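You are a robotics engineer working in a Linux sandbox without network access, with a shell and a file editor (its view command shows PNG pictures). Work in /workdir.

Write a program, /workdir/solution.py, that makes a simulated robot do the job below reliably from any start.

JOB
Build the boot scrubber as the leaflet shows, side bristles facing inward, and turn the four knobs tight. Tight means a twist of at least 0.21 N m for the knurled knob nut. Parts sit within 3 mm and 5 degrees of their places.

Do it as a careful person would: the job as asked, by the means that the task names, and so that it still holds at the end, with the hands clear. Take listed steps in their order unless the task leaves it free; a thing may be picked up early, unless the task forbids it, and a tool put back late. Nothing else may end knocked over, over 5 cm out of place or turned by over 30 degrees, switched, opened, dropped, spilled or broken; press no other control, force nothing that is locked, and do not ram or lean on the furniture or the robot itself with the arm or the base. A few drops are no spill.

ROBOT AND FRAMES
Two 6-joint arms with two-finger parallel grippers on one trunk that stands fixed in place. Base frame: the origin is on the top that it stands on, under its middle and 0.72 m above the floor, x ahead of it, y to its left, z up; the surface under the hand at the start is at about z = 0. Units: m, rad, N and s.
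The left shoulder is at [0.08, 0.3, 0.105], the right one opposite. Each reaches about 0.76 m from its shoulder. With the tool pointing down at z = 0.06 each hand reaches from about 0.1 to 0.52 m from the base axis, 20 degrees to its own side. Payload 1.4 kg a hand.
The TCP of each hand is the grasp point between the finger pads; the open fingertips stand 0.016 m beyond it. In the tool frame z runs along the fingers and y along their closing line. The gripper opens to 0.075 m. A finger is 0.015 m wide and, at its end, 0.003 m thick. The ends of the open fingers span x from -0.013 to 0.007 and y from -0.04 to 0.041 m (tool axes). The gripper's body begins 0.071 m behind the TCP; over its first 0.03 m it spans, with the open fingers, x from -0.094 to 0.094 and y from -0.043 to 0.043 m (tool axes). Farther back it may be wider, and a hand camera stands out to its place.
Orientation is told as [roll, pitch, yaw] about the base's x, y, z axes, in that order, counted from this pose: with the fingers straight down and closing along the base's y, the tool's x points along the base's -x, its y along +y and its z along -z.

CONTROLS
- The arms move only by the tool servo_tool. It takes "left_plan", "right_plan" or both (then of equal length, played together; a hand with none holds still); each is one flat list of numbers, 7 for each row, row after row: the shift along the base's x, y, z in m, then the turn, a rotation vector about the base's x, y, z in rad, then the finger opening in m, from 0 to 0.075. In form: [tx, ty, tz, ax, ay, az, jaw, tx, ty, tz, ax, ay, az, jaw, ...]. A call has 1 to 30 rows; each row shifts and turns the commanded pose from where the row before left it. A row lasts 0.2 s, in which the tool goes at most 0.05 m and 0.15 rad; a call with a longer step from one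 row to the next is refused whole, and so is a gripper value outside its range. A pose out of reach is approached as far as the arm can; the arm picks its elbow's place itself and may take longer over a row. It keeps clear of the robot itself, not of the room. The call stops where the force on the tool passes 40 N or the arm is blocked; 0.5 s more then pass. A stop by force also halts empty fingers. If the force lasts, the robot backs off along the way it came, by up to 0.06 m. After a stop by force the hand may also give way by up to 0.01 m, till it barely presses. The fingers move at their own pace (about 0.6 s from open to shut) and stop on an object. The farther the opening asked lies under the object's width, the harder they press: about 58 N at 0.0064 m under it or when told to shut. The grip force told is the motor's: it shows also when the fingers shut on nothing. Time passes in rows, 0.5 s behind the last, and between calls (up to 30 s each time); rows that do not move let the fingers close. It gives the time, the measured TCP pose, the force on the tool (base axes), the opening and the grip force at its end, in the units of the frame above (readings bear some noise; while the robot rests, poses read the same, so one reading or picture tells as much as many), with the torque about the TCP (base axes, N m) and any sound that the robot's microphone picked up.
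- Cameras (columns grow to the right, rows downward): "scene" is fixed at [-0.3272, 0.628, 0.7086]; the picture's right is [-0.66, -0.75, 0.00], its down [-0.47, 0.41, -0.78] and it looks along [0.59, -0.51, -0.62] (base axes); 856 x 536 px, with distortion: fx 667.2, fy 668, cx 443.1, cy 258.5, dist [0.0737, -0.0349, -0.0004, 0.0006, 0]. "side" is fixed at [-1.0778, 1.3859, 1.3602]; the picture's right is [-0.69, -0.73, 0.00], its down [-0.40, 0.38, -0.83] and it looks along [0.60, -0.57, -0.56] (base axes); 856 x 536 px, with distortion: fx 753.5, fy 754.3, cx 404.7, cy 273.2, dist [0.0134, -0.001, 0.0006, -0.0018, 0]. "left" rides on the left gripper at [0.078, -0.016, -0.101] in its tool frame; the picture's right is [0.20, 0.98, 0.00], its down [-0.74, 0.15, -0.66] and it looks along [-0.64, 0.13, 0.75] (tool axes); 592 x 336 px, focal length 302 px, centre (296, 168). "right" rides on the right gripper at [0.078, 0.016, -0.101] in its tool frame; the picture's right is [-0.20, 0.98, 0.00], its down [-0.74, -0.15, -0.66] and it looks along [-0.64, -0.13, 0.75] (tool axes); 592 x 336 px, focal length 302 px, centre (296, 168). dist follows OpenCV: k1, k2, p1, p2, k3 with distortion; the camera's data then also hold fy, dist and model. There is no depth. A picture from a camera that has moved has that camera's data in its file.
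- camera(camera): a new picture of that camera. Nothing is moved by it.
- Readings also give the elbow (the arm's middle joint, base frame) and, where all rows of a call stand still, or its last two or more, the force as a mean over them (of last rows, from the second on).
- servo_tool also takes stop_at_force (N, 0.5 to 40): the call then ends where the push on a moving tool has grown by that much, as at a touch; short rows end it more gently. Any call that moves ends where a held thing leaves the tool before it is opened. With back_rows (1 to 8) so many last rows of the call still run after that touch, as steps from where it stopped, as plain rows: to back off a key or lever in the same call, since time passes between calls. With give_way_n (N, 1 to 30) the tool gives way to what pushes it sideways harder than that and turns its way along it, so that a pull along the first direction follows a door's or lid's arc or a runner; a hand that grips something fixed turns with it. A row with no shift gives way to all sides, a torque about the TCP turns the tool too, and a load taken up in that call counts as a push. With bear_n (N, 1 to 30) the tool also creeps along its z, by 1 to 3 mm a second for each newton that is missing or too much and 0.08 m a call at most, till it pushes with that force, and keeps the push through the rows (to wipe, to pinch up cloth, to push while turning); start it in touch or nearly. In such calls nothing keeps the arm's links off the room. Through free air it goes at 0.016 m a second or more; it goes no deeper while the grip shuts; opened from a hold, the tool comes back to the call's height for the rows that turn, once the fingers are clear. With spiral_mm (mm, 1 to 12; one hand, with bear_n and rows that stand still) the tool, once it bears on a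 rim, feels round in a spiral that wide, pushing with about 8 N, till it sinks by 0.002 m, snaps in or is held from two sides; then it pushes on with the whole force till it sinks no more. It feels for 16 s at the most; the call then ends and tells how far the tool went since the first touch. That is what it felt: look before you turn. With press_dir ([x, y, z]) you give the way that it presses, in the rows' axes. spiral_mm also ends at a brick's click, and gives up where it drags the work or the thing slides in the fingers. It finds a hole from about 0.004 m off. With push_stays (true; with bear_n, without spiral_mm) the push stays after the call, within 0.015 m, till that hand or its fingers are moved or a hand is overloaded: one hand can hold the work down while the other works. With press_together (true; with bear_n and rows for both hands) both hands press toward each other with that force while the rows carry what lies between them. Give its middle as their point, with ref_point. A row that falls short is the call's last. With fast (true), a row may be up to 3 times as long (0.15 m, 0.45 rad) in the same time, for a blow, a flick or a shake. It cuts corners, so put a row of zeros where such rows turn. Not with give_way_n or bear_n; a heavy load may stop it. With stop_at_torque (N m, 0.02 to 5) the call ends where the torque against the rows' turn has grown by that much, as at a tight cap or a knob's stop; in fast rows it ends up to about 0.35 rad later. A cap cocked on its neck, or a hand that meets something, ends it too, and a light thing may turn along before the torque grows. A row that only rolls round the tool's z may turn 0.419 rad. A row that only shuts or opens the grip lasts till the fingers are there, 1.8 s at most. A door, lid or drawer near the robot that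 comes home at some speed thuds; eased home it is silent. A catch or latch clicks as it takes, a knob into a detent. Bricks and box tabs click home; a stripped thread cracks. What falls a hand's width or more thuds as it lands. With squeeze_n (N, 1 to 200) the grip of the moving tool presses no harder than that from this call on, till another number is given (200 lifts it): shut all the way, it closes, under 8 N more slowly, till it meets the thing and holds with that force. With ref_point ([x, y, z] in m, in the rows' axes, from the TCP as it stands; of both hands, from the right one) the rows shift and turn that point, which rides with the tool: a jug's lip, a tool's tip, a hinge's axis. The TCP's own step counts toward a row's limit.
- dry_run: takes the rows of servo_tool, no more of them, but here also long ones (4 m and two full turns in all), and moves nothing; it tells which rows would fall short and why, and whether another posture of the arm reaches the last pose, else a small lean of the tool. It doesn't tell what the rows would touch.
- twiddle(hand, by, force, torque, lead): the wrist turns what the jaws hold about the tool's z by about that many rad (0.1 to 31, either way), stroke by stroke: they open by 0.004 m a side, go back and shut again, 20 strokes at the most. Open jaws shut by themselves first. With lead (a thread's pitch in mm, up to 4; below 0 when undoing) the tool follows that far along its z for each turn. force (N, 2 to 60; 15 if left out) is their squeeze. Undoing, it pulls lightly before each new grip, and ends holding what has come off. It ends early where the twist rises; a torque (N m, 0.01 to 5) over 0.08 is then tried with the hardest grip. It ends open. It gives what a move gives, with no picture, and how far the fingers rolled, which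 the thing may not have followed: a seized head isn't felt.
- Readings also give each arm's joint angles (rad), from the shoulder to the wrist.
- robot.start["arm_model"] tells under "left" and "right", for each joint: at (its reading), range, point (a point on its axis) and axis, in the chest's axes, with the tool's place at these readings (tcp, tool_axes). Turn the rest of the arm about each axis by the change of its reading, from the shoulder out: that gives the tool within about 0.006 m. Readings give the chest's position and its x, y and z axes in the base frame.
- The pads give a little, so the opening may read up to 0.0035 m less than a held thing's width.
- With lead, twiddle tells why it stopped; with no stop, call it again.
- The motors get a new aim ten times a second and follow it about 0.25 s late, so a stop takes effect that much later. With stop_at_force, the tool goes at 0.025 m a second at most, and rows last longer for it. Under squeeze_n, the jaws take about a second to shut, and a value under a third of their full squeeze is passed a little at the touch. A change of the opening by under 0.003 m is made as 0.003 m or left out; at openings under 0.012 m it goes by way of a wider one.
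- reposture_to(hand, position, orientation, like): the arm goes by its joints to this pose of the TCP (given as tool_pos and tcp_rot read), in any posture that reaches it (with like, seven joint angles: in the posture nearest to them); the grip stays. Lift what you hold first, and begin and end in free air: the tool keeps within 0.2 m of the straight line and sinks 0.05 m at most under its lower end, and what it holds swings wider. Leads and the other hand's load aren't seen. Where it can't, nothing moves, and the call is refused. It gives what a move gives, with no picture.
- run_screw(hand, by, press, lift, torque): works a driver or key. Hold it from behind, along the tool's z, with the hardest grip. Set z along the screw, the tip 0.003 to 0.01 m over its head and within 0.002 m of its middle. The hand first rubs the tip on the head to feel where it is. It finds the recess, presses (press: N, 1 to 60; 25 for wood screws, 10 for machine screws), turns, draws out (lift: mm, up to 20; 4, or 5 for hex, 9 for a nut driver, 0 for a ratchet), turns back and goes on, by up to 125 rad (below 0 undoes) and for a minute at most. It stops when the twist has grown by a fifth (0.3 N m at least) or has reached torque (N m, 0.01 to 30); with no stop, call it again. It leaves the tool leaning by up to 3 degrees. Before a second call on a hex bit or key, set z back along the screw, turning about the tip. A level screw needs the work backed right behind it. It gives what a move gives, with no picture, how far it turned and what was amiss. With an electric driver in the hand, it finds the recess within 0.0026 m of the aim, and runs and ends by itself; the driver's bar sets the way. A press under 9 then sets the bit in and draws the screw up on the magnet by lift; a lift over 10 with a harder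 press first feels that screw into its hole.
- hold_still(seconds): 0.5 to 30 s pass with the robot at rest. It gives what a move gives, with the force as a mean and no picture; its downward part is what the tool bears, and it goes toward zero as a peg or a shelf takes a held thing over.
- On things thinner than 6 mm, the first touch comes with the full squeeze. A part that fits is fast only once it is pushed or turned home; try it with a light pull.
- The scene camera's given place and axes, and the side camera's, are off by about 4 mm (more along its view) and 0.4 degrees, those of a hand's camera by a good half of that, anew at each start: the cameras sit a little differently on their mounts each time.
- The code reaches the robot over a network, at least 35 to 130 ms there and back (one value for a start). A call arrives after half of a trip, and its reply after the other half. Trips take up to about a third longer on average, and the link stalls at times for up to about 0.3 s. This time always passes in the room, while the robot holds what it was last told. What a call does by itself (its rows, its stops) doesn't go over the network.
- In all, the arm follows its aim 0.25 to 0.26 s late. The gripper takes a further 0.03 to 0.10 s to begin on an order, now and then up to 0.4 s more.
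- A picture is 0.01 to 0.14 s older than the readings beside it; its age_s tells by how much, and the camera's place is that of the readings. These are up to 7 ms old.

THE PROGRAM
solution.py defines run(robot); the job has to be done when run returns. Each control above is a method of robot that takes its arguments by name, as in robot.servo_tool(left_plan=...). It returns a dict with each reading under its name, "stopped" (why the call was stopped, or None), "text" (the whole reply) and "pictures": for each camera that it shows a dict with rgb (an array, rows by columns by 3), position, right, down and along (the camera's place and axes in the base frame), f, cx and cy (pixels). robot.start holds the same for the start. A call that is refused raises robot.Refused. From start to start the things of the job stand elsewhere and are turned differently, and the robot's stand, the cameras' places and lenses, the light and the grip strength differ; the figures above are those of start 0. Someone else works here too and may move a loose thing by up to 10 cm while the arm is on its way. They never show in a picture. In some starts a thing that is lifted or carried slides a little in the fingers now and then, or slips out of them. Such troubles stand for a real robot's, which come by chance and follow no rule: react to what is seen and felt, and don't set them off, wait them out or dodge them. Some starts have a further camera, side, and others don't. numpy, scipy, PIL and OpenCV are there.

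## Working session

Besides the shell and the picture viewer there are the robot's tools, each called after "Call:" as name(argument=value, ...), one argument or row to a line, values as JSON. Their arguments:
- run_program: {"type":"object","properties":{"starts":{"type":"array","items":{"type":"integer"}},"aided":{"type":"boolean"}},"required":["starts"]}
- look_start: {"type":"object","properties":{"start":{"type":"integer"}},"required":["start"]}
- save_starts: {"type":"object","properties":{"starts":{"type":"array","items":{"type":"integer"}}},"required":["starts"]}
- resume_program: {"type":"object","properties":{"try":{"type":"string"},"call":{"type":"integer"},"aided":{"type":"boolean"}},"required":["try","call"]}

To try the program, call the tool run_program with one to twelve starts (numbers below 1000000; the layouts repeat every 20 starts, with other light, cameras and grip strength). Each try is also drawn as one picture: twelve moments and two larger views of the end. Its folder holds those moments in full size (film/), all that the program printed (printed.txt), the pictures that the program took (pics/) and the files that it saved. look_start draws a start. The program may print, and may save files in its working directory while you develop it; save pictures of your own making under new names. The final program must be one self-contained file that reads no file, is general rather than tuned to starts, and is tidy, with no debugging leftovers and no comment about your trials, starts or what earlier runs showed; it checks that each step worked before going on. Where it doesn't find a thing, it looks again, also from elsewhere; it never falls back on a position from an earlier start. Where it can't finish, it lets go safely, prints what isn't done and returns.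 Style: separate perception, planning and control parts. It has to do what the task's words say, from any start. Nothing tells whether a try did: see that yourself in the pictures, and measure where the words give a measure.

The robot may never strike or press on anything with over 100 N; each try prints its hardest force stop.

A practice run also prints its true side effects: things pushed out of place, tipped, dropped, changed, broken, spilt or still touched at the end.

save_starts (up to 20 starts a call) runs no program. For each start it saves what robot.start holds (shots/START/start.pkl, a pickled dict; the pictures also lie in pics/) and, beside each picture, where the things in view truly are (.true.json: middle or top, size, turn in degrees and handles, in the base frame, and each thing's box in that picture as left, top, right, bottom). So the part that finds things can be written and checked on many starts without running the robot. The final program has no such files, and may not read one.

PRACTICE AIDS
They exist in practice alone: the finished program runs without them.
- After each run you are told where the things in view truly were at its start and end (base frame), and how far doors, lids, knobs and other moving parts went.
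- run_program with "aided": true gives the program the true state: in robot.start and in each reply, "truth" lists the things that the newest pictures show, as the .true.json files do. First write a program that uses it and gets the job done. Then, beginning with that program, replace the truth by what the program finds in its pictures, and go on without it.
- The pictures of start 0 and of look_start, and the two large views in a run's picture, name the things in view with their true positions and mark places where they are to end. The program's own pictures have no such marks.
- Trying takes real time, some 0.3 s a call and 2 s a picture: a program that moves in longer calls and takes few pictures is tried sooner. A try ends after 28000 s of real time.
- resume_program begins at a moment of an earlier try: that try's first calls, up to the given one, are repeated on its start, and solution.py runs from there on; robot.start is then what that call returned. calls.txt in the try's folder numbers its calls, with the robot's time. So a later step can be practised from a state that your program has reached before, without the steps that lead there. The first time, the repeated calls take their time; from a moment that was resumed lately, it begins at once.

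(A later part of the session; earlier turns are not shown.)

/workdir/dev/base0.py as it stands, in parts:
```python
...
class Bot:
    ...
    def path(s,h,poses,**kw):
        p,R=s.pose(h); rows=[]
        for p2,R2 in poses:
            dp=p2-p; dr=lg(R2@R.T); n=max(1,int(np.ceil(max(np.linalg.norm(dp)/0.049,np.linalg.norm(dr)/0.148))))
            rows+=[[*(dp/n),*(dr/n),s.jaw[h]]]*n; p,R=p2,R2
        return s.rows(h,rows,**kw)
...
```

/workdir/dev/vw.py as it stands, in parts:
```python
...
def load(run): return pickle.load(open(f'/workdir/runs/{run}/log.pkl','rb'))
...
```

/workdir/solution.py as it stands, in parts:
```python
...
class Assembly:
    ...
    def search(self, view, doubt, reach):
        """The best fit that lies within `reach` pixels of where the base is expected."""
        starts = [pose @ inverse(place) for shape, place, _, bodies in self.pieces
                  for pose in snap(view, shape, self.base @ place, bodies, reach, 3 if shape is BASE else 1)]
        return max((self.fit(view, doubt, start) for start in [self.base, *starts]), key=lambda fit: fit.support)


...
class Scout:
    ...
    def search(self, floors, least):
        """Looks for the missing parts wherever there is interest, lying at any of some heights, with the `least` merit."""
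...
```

View /workdir/runs/026_start155/film.png

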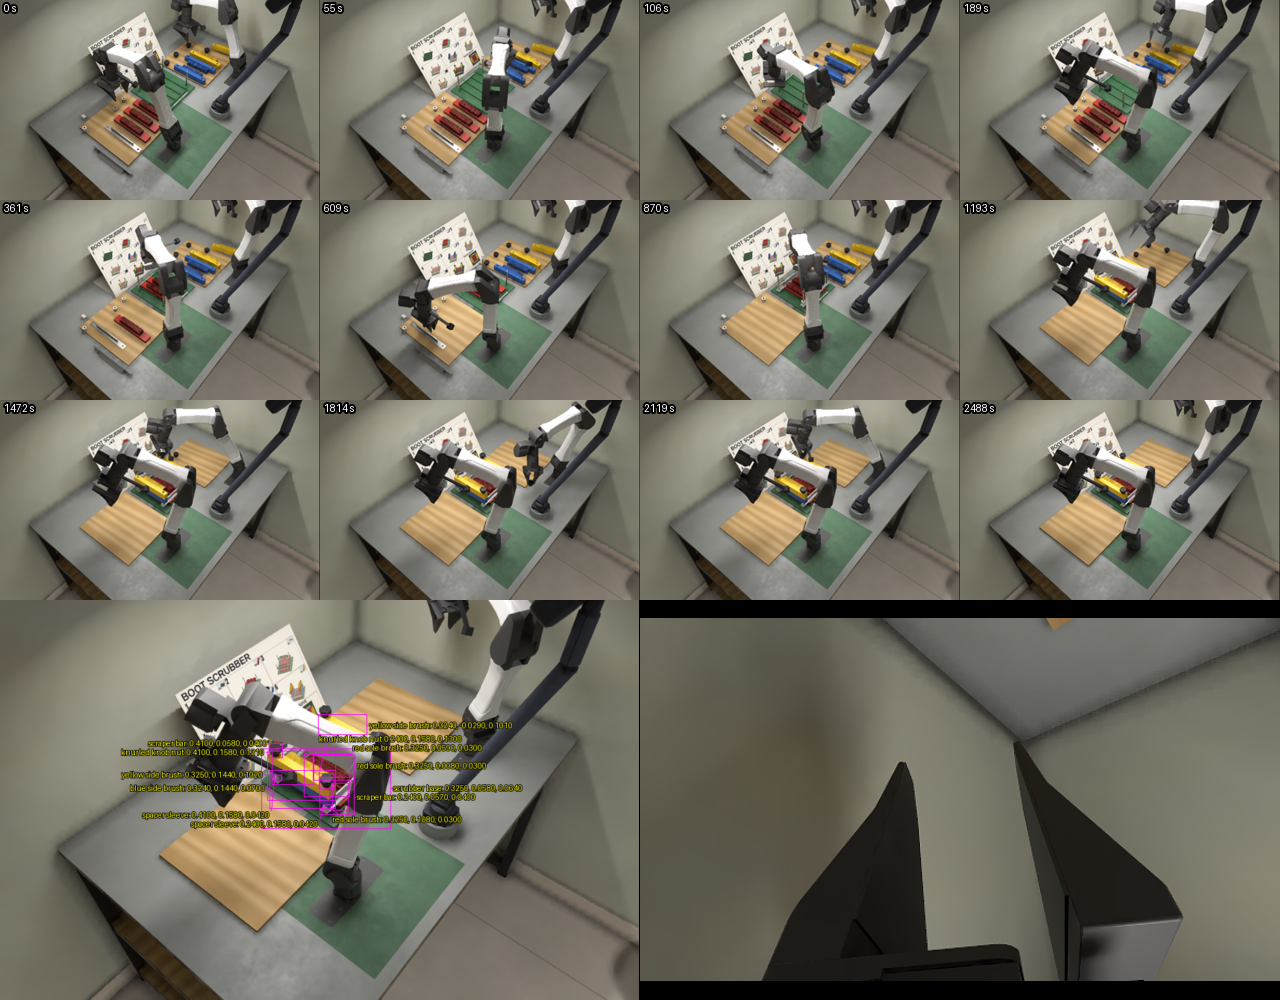

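View /workdir/runs/026_start144/film.png

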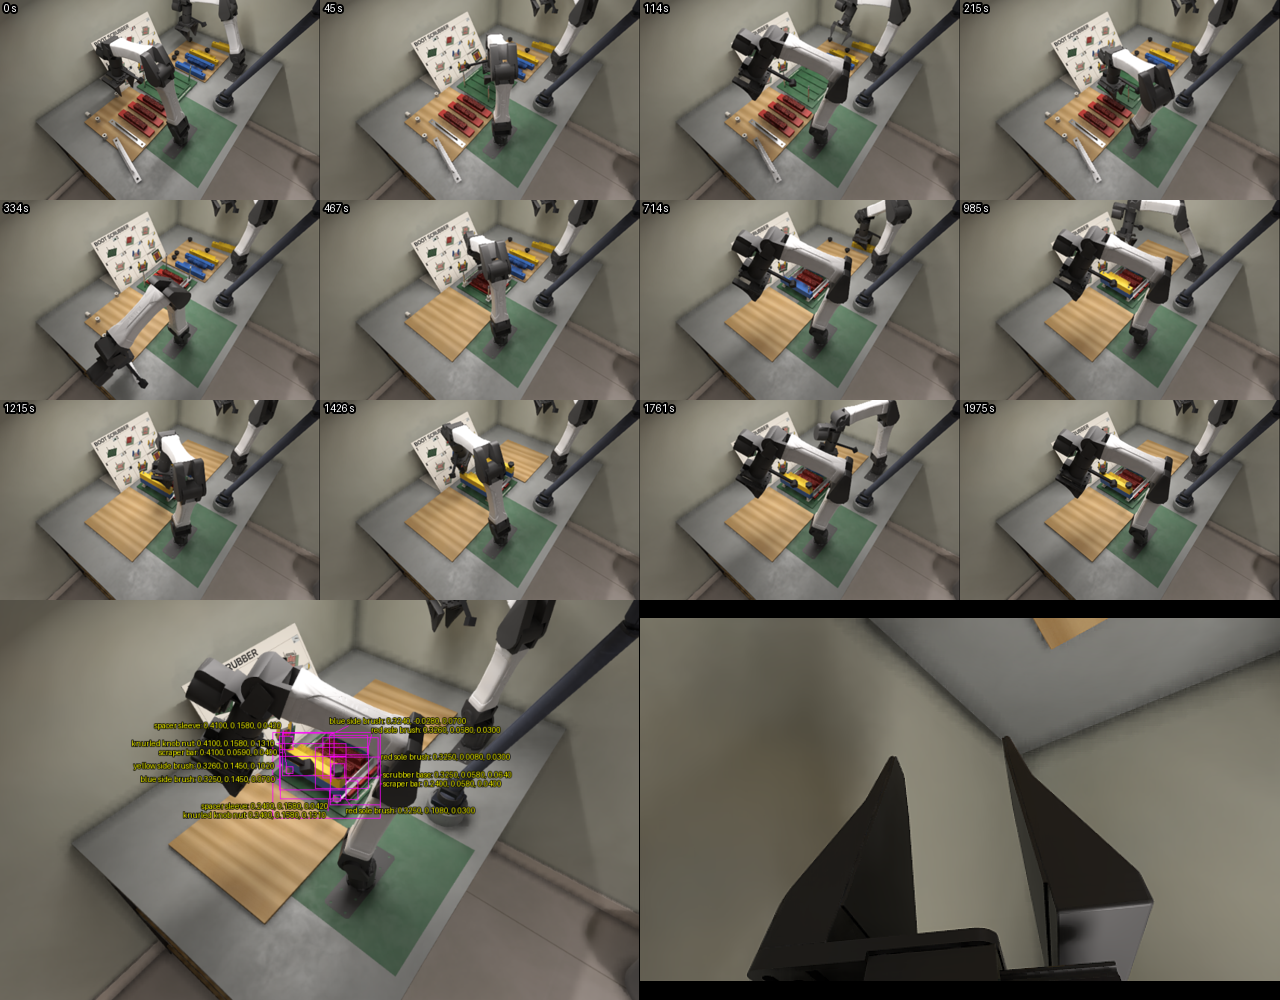

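```bash
cd /workdir; cmp solution.py runs/026_start155/solution.py && echo same; for s in 121 123 125 127 128 129 136 139 140 144 151 155; do echo $s $(ls runs/026_start$s/pics/*.png | wc -l) $(ls runs/026_start$s/pics/*.png | sort -V | tail -5 | xargs -n1 basename); done; ls runs/026_start155/film
python - <<'E'
import glob,re,json,numpy as np,cv2,os
rows=[]
for s in [121,123,125,127,128,129,136,139,140,144,151,155]:
    fs=[f for f in glob.glob(f'runs/026_start{s}/pics/*.png') if re.search(r'(left|right)\.png$',f)]
    fs.sort(key=lambda f:int(os.path.basename(f).split('_')[0]))
    dx=0.05 if s%20==16 else 0
    studs=np.array([[0.24+dx,0.158,0.131],[0.41+dx,0.158,0.131],[0.24+dx,-0.042,0.131],[0.41+dx,-0.042,0.131]])
    got={}
    for f in fs[::-1][:60]:
        j=json.load(open(f[:-4]+'.json'))
        p=np.array(j['position']); a=np.array(j['along'])
        d=studs-p; dist=np.linalg.norm(d,axis=1)
        k=int(np.argmin(np.linalg.norm(studs-(p+a*0.16),axis=1)))
        if k not in got and dist[k]<0.22: got[k]=f
        if len(got)==4: break
    ims=[]
    for k in range(4):
        im=cv2.resize(cv2.imread(got[k]),(370,210)) if k in got else np.zeros((210,370,3),np.uint8)
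        cv2.putText(im,f'{s} stud{k} '+(os.path.basename(got[k]) if k in got else ''),(4,14),0,0.45,(0,255,255),1)
        ims.append(im)
    rows.append(np.hstack(ims))
cv2.imwrite('v/final_knobs_a.png',np.vstack(rows[:6])); cv2.imwrite('v/final_knobs_b.png',np.vstack(rows[6:]))
E
```

```text
same
121 236 1171_left.png 1180_left.png 1204_right.png 1216_left.png 1228_right.png
123 215 1080_right.png 1095_right.png 1136_left.png 1148_left.png 1159_right.png
125 297 1303_right.png 1313_left.png 1340_right.png 1355_left.png 1367_right.png
127 219 1096_left.png 1106_left.png 1131_right.png 1142_right.png 1155_left.png
128 220 1093_left.png 1105_right.png 1129_left.png 1141_right.png 1160_left.png
129 226 1098_left.png 1110_right.png 1137_left.png 1151_right.png 1165_left.png
136 216 1076_right.png 1107_left.png 1134_left.png 1147_right.png 1161_right.png
139 231 1119_right.png 1143_left.png 1155_left.png 1184_right.png 1199_left.png
140 233 1101_left.png 1121_right.png 1149_left.png 1161_right.png 1181_left.png
144 231 1084_left.png 1095_left.png 1117_right.png 1139_right.png 1158_left.png
151 220 1097_left.png 1119_right.png 1148_left.png 1169_right.png 1180_right.png
155 327 1353_right.png 1382_left.png 1422_right.png 1437_left.png 1448_right.png
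00_0s.png
01_55s.png
02_106s.png
03_189s.png
04_361s.png
05_609s.png
06_870s.png
07_1193s.png
08_1472s.png
09_1814s.png
10_2119s.png
11_2488s.png
```

View /workdir/v/final_knobs_a.png

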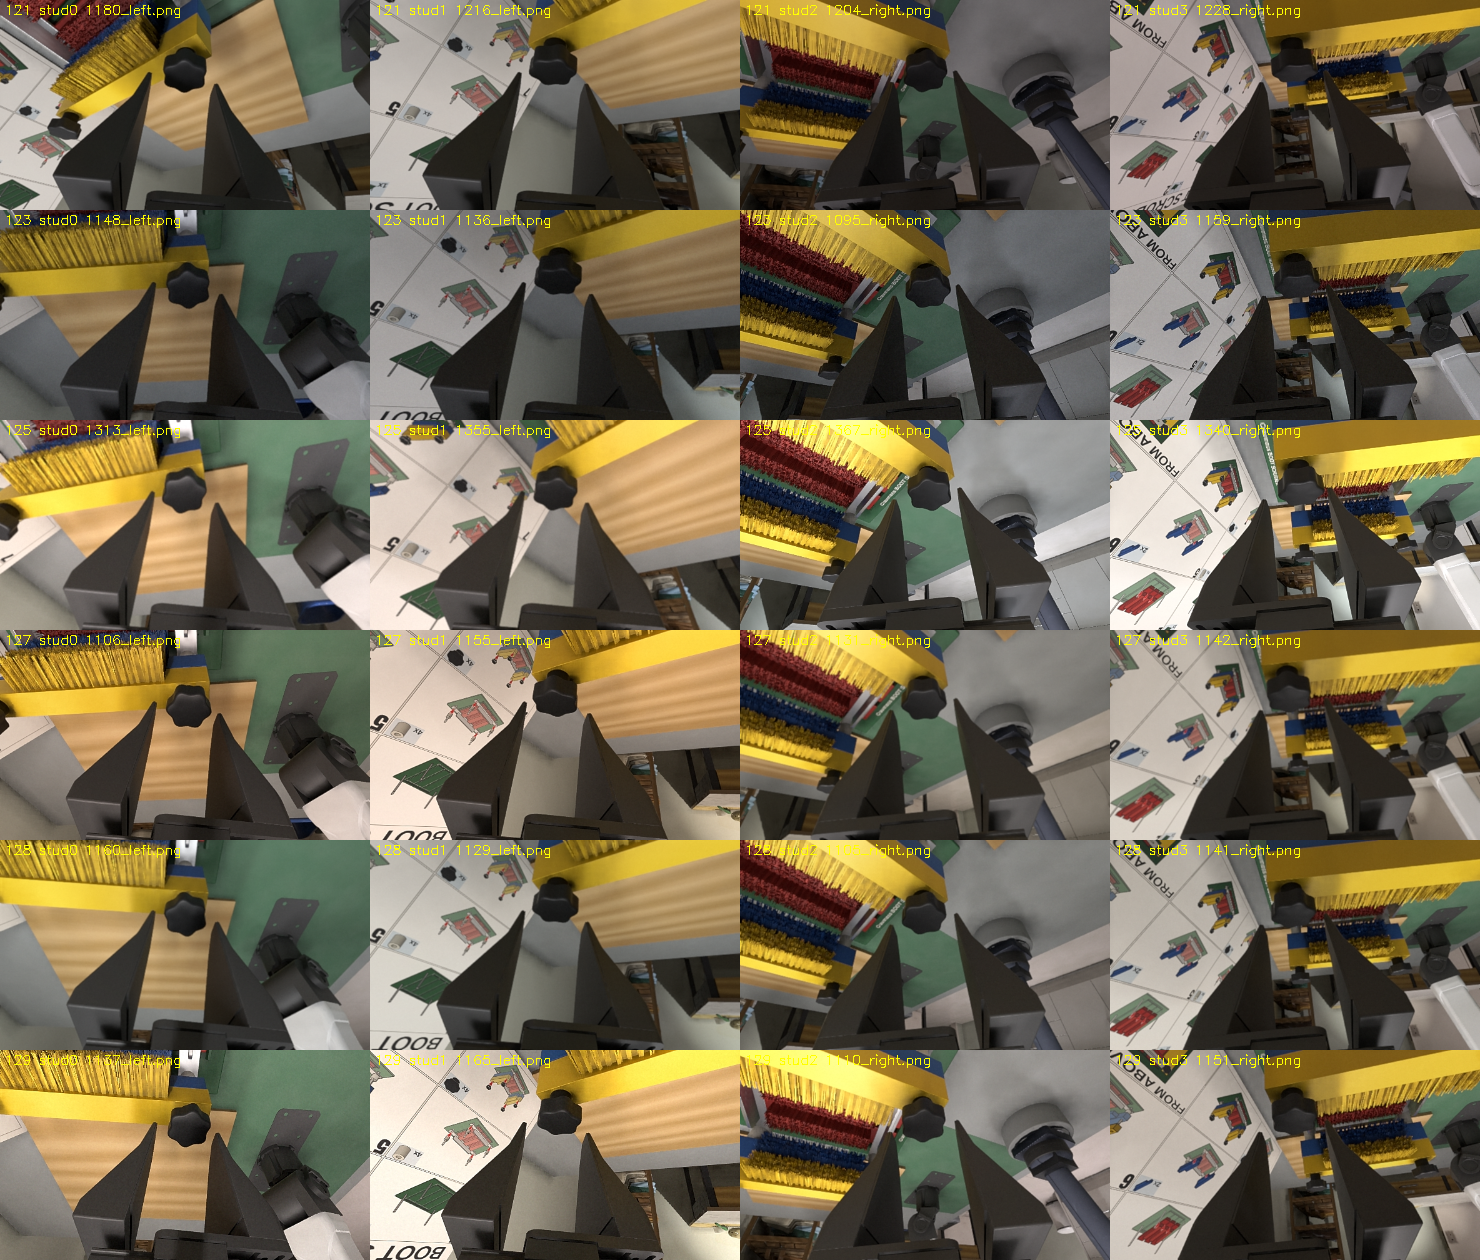

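View /workdir/v/final_knobs_b.png

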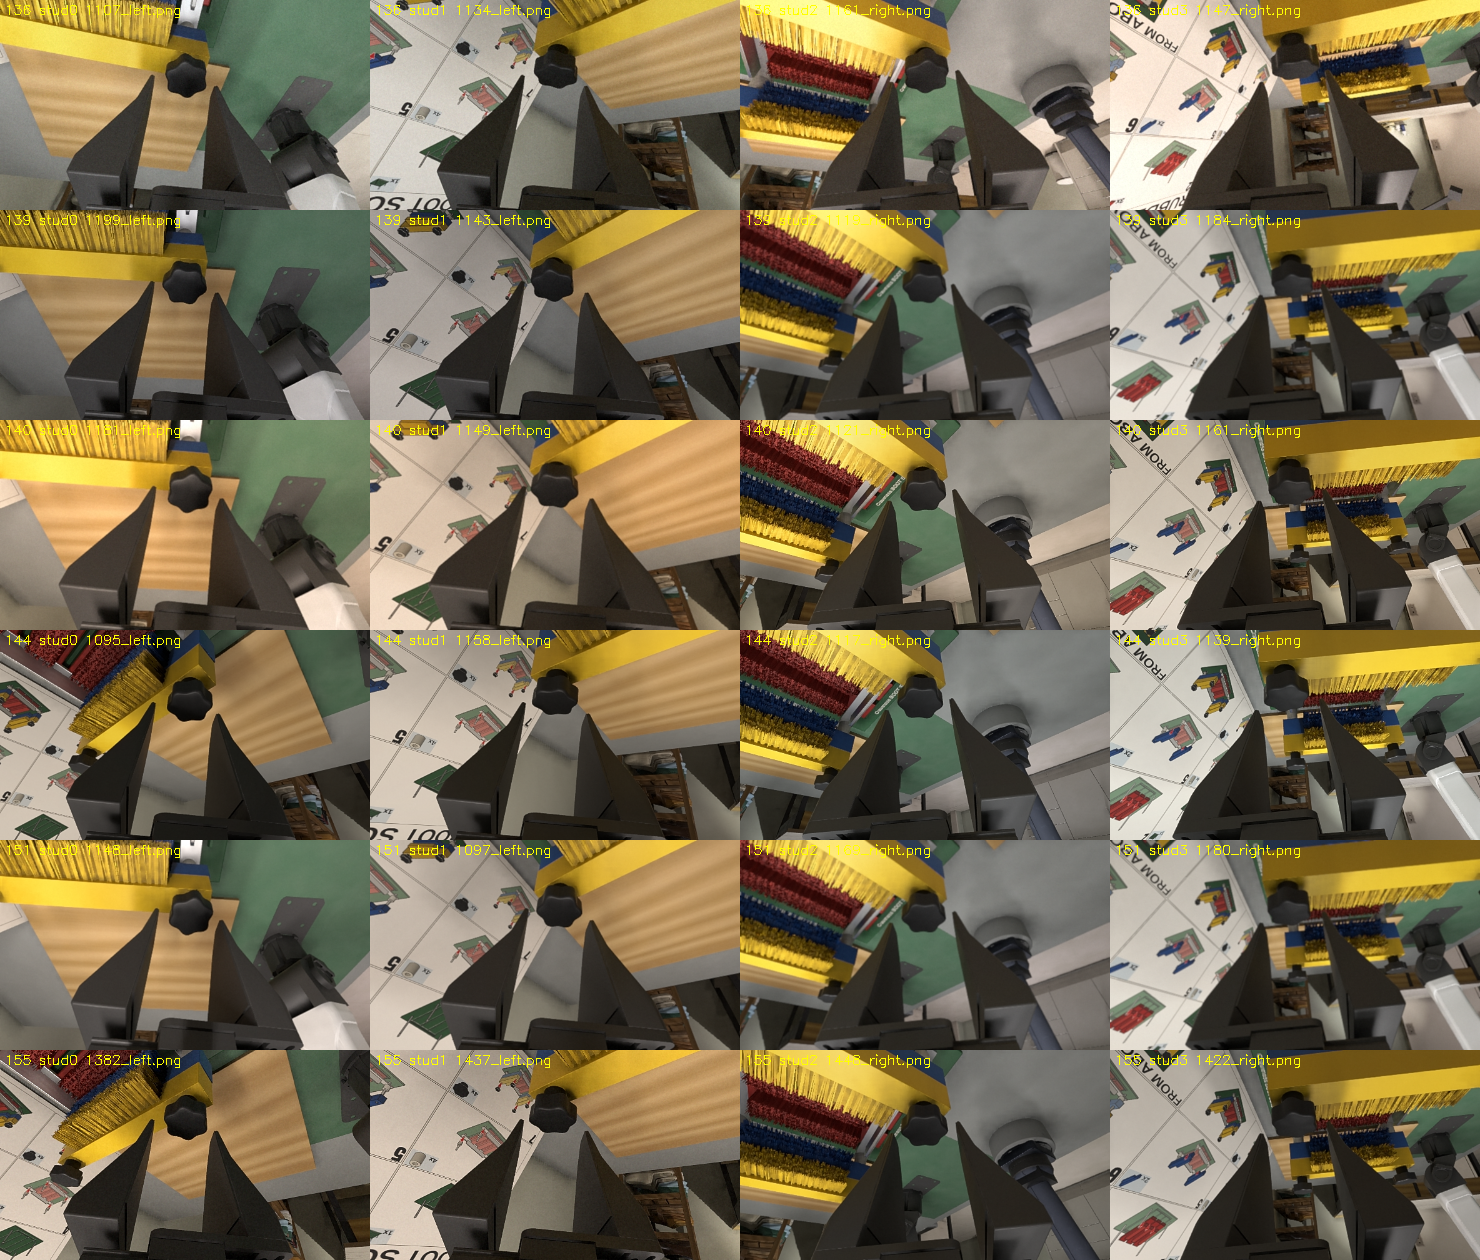

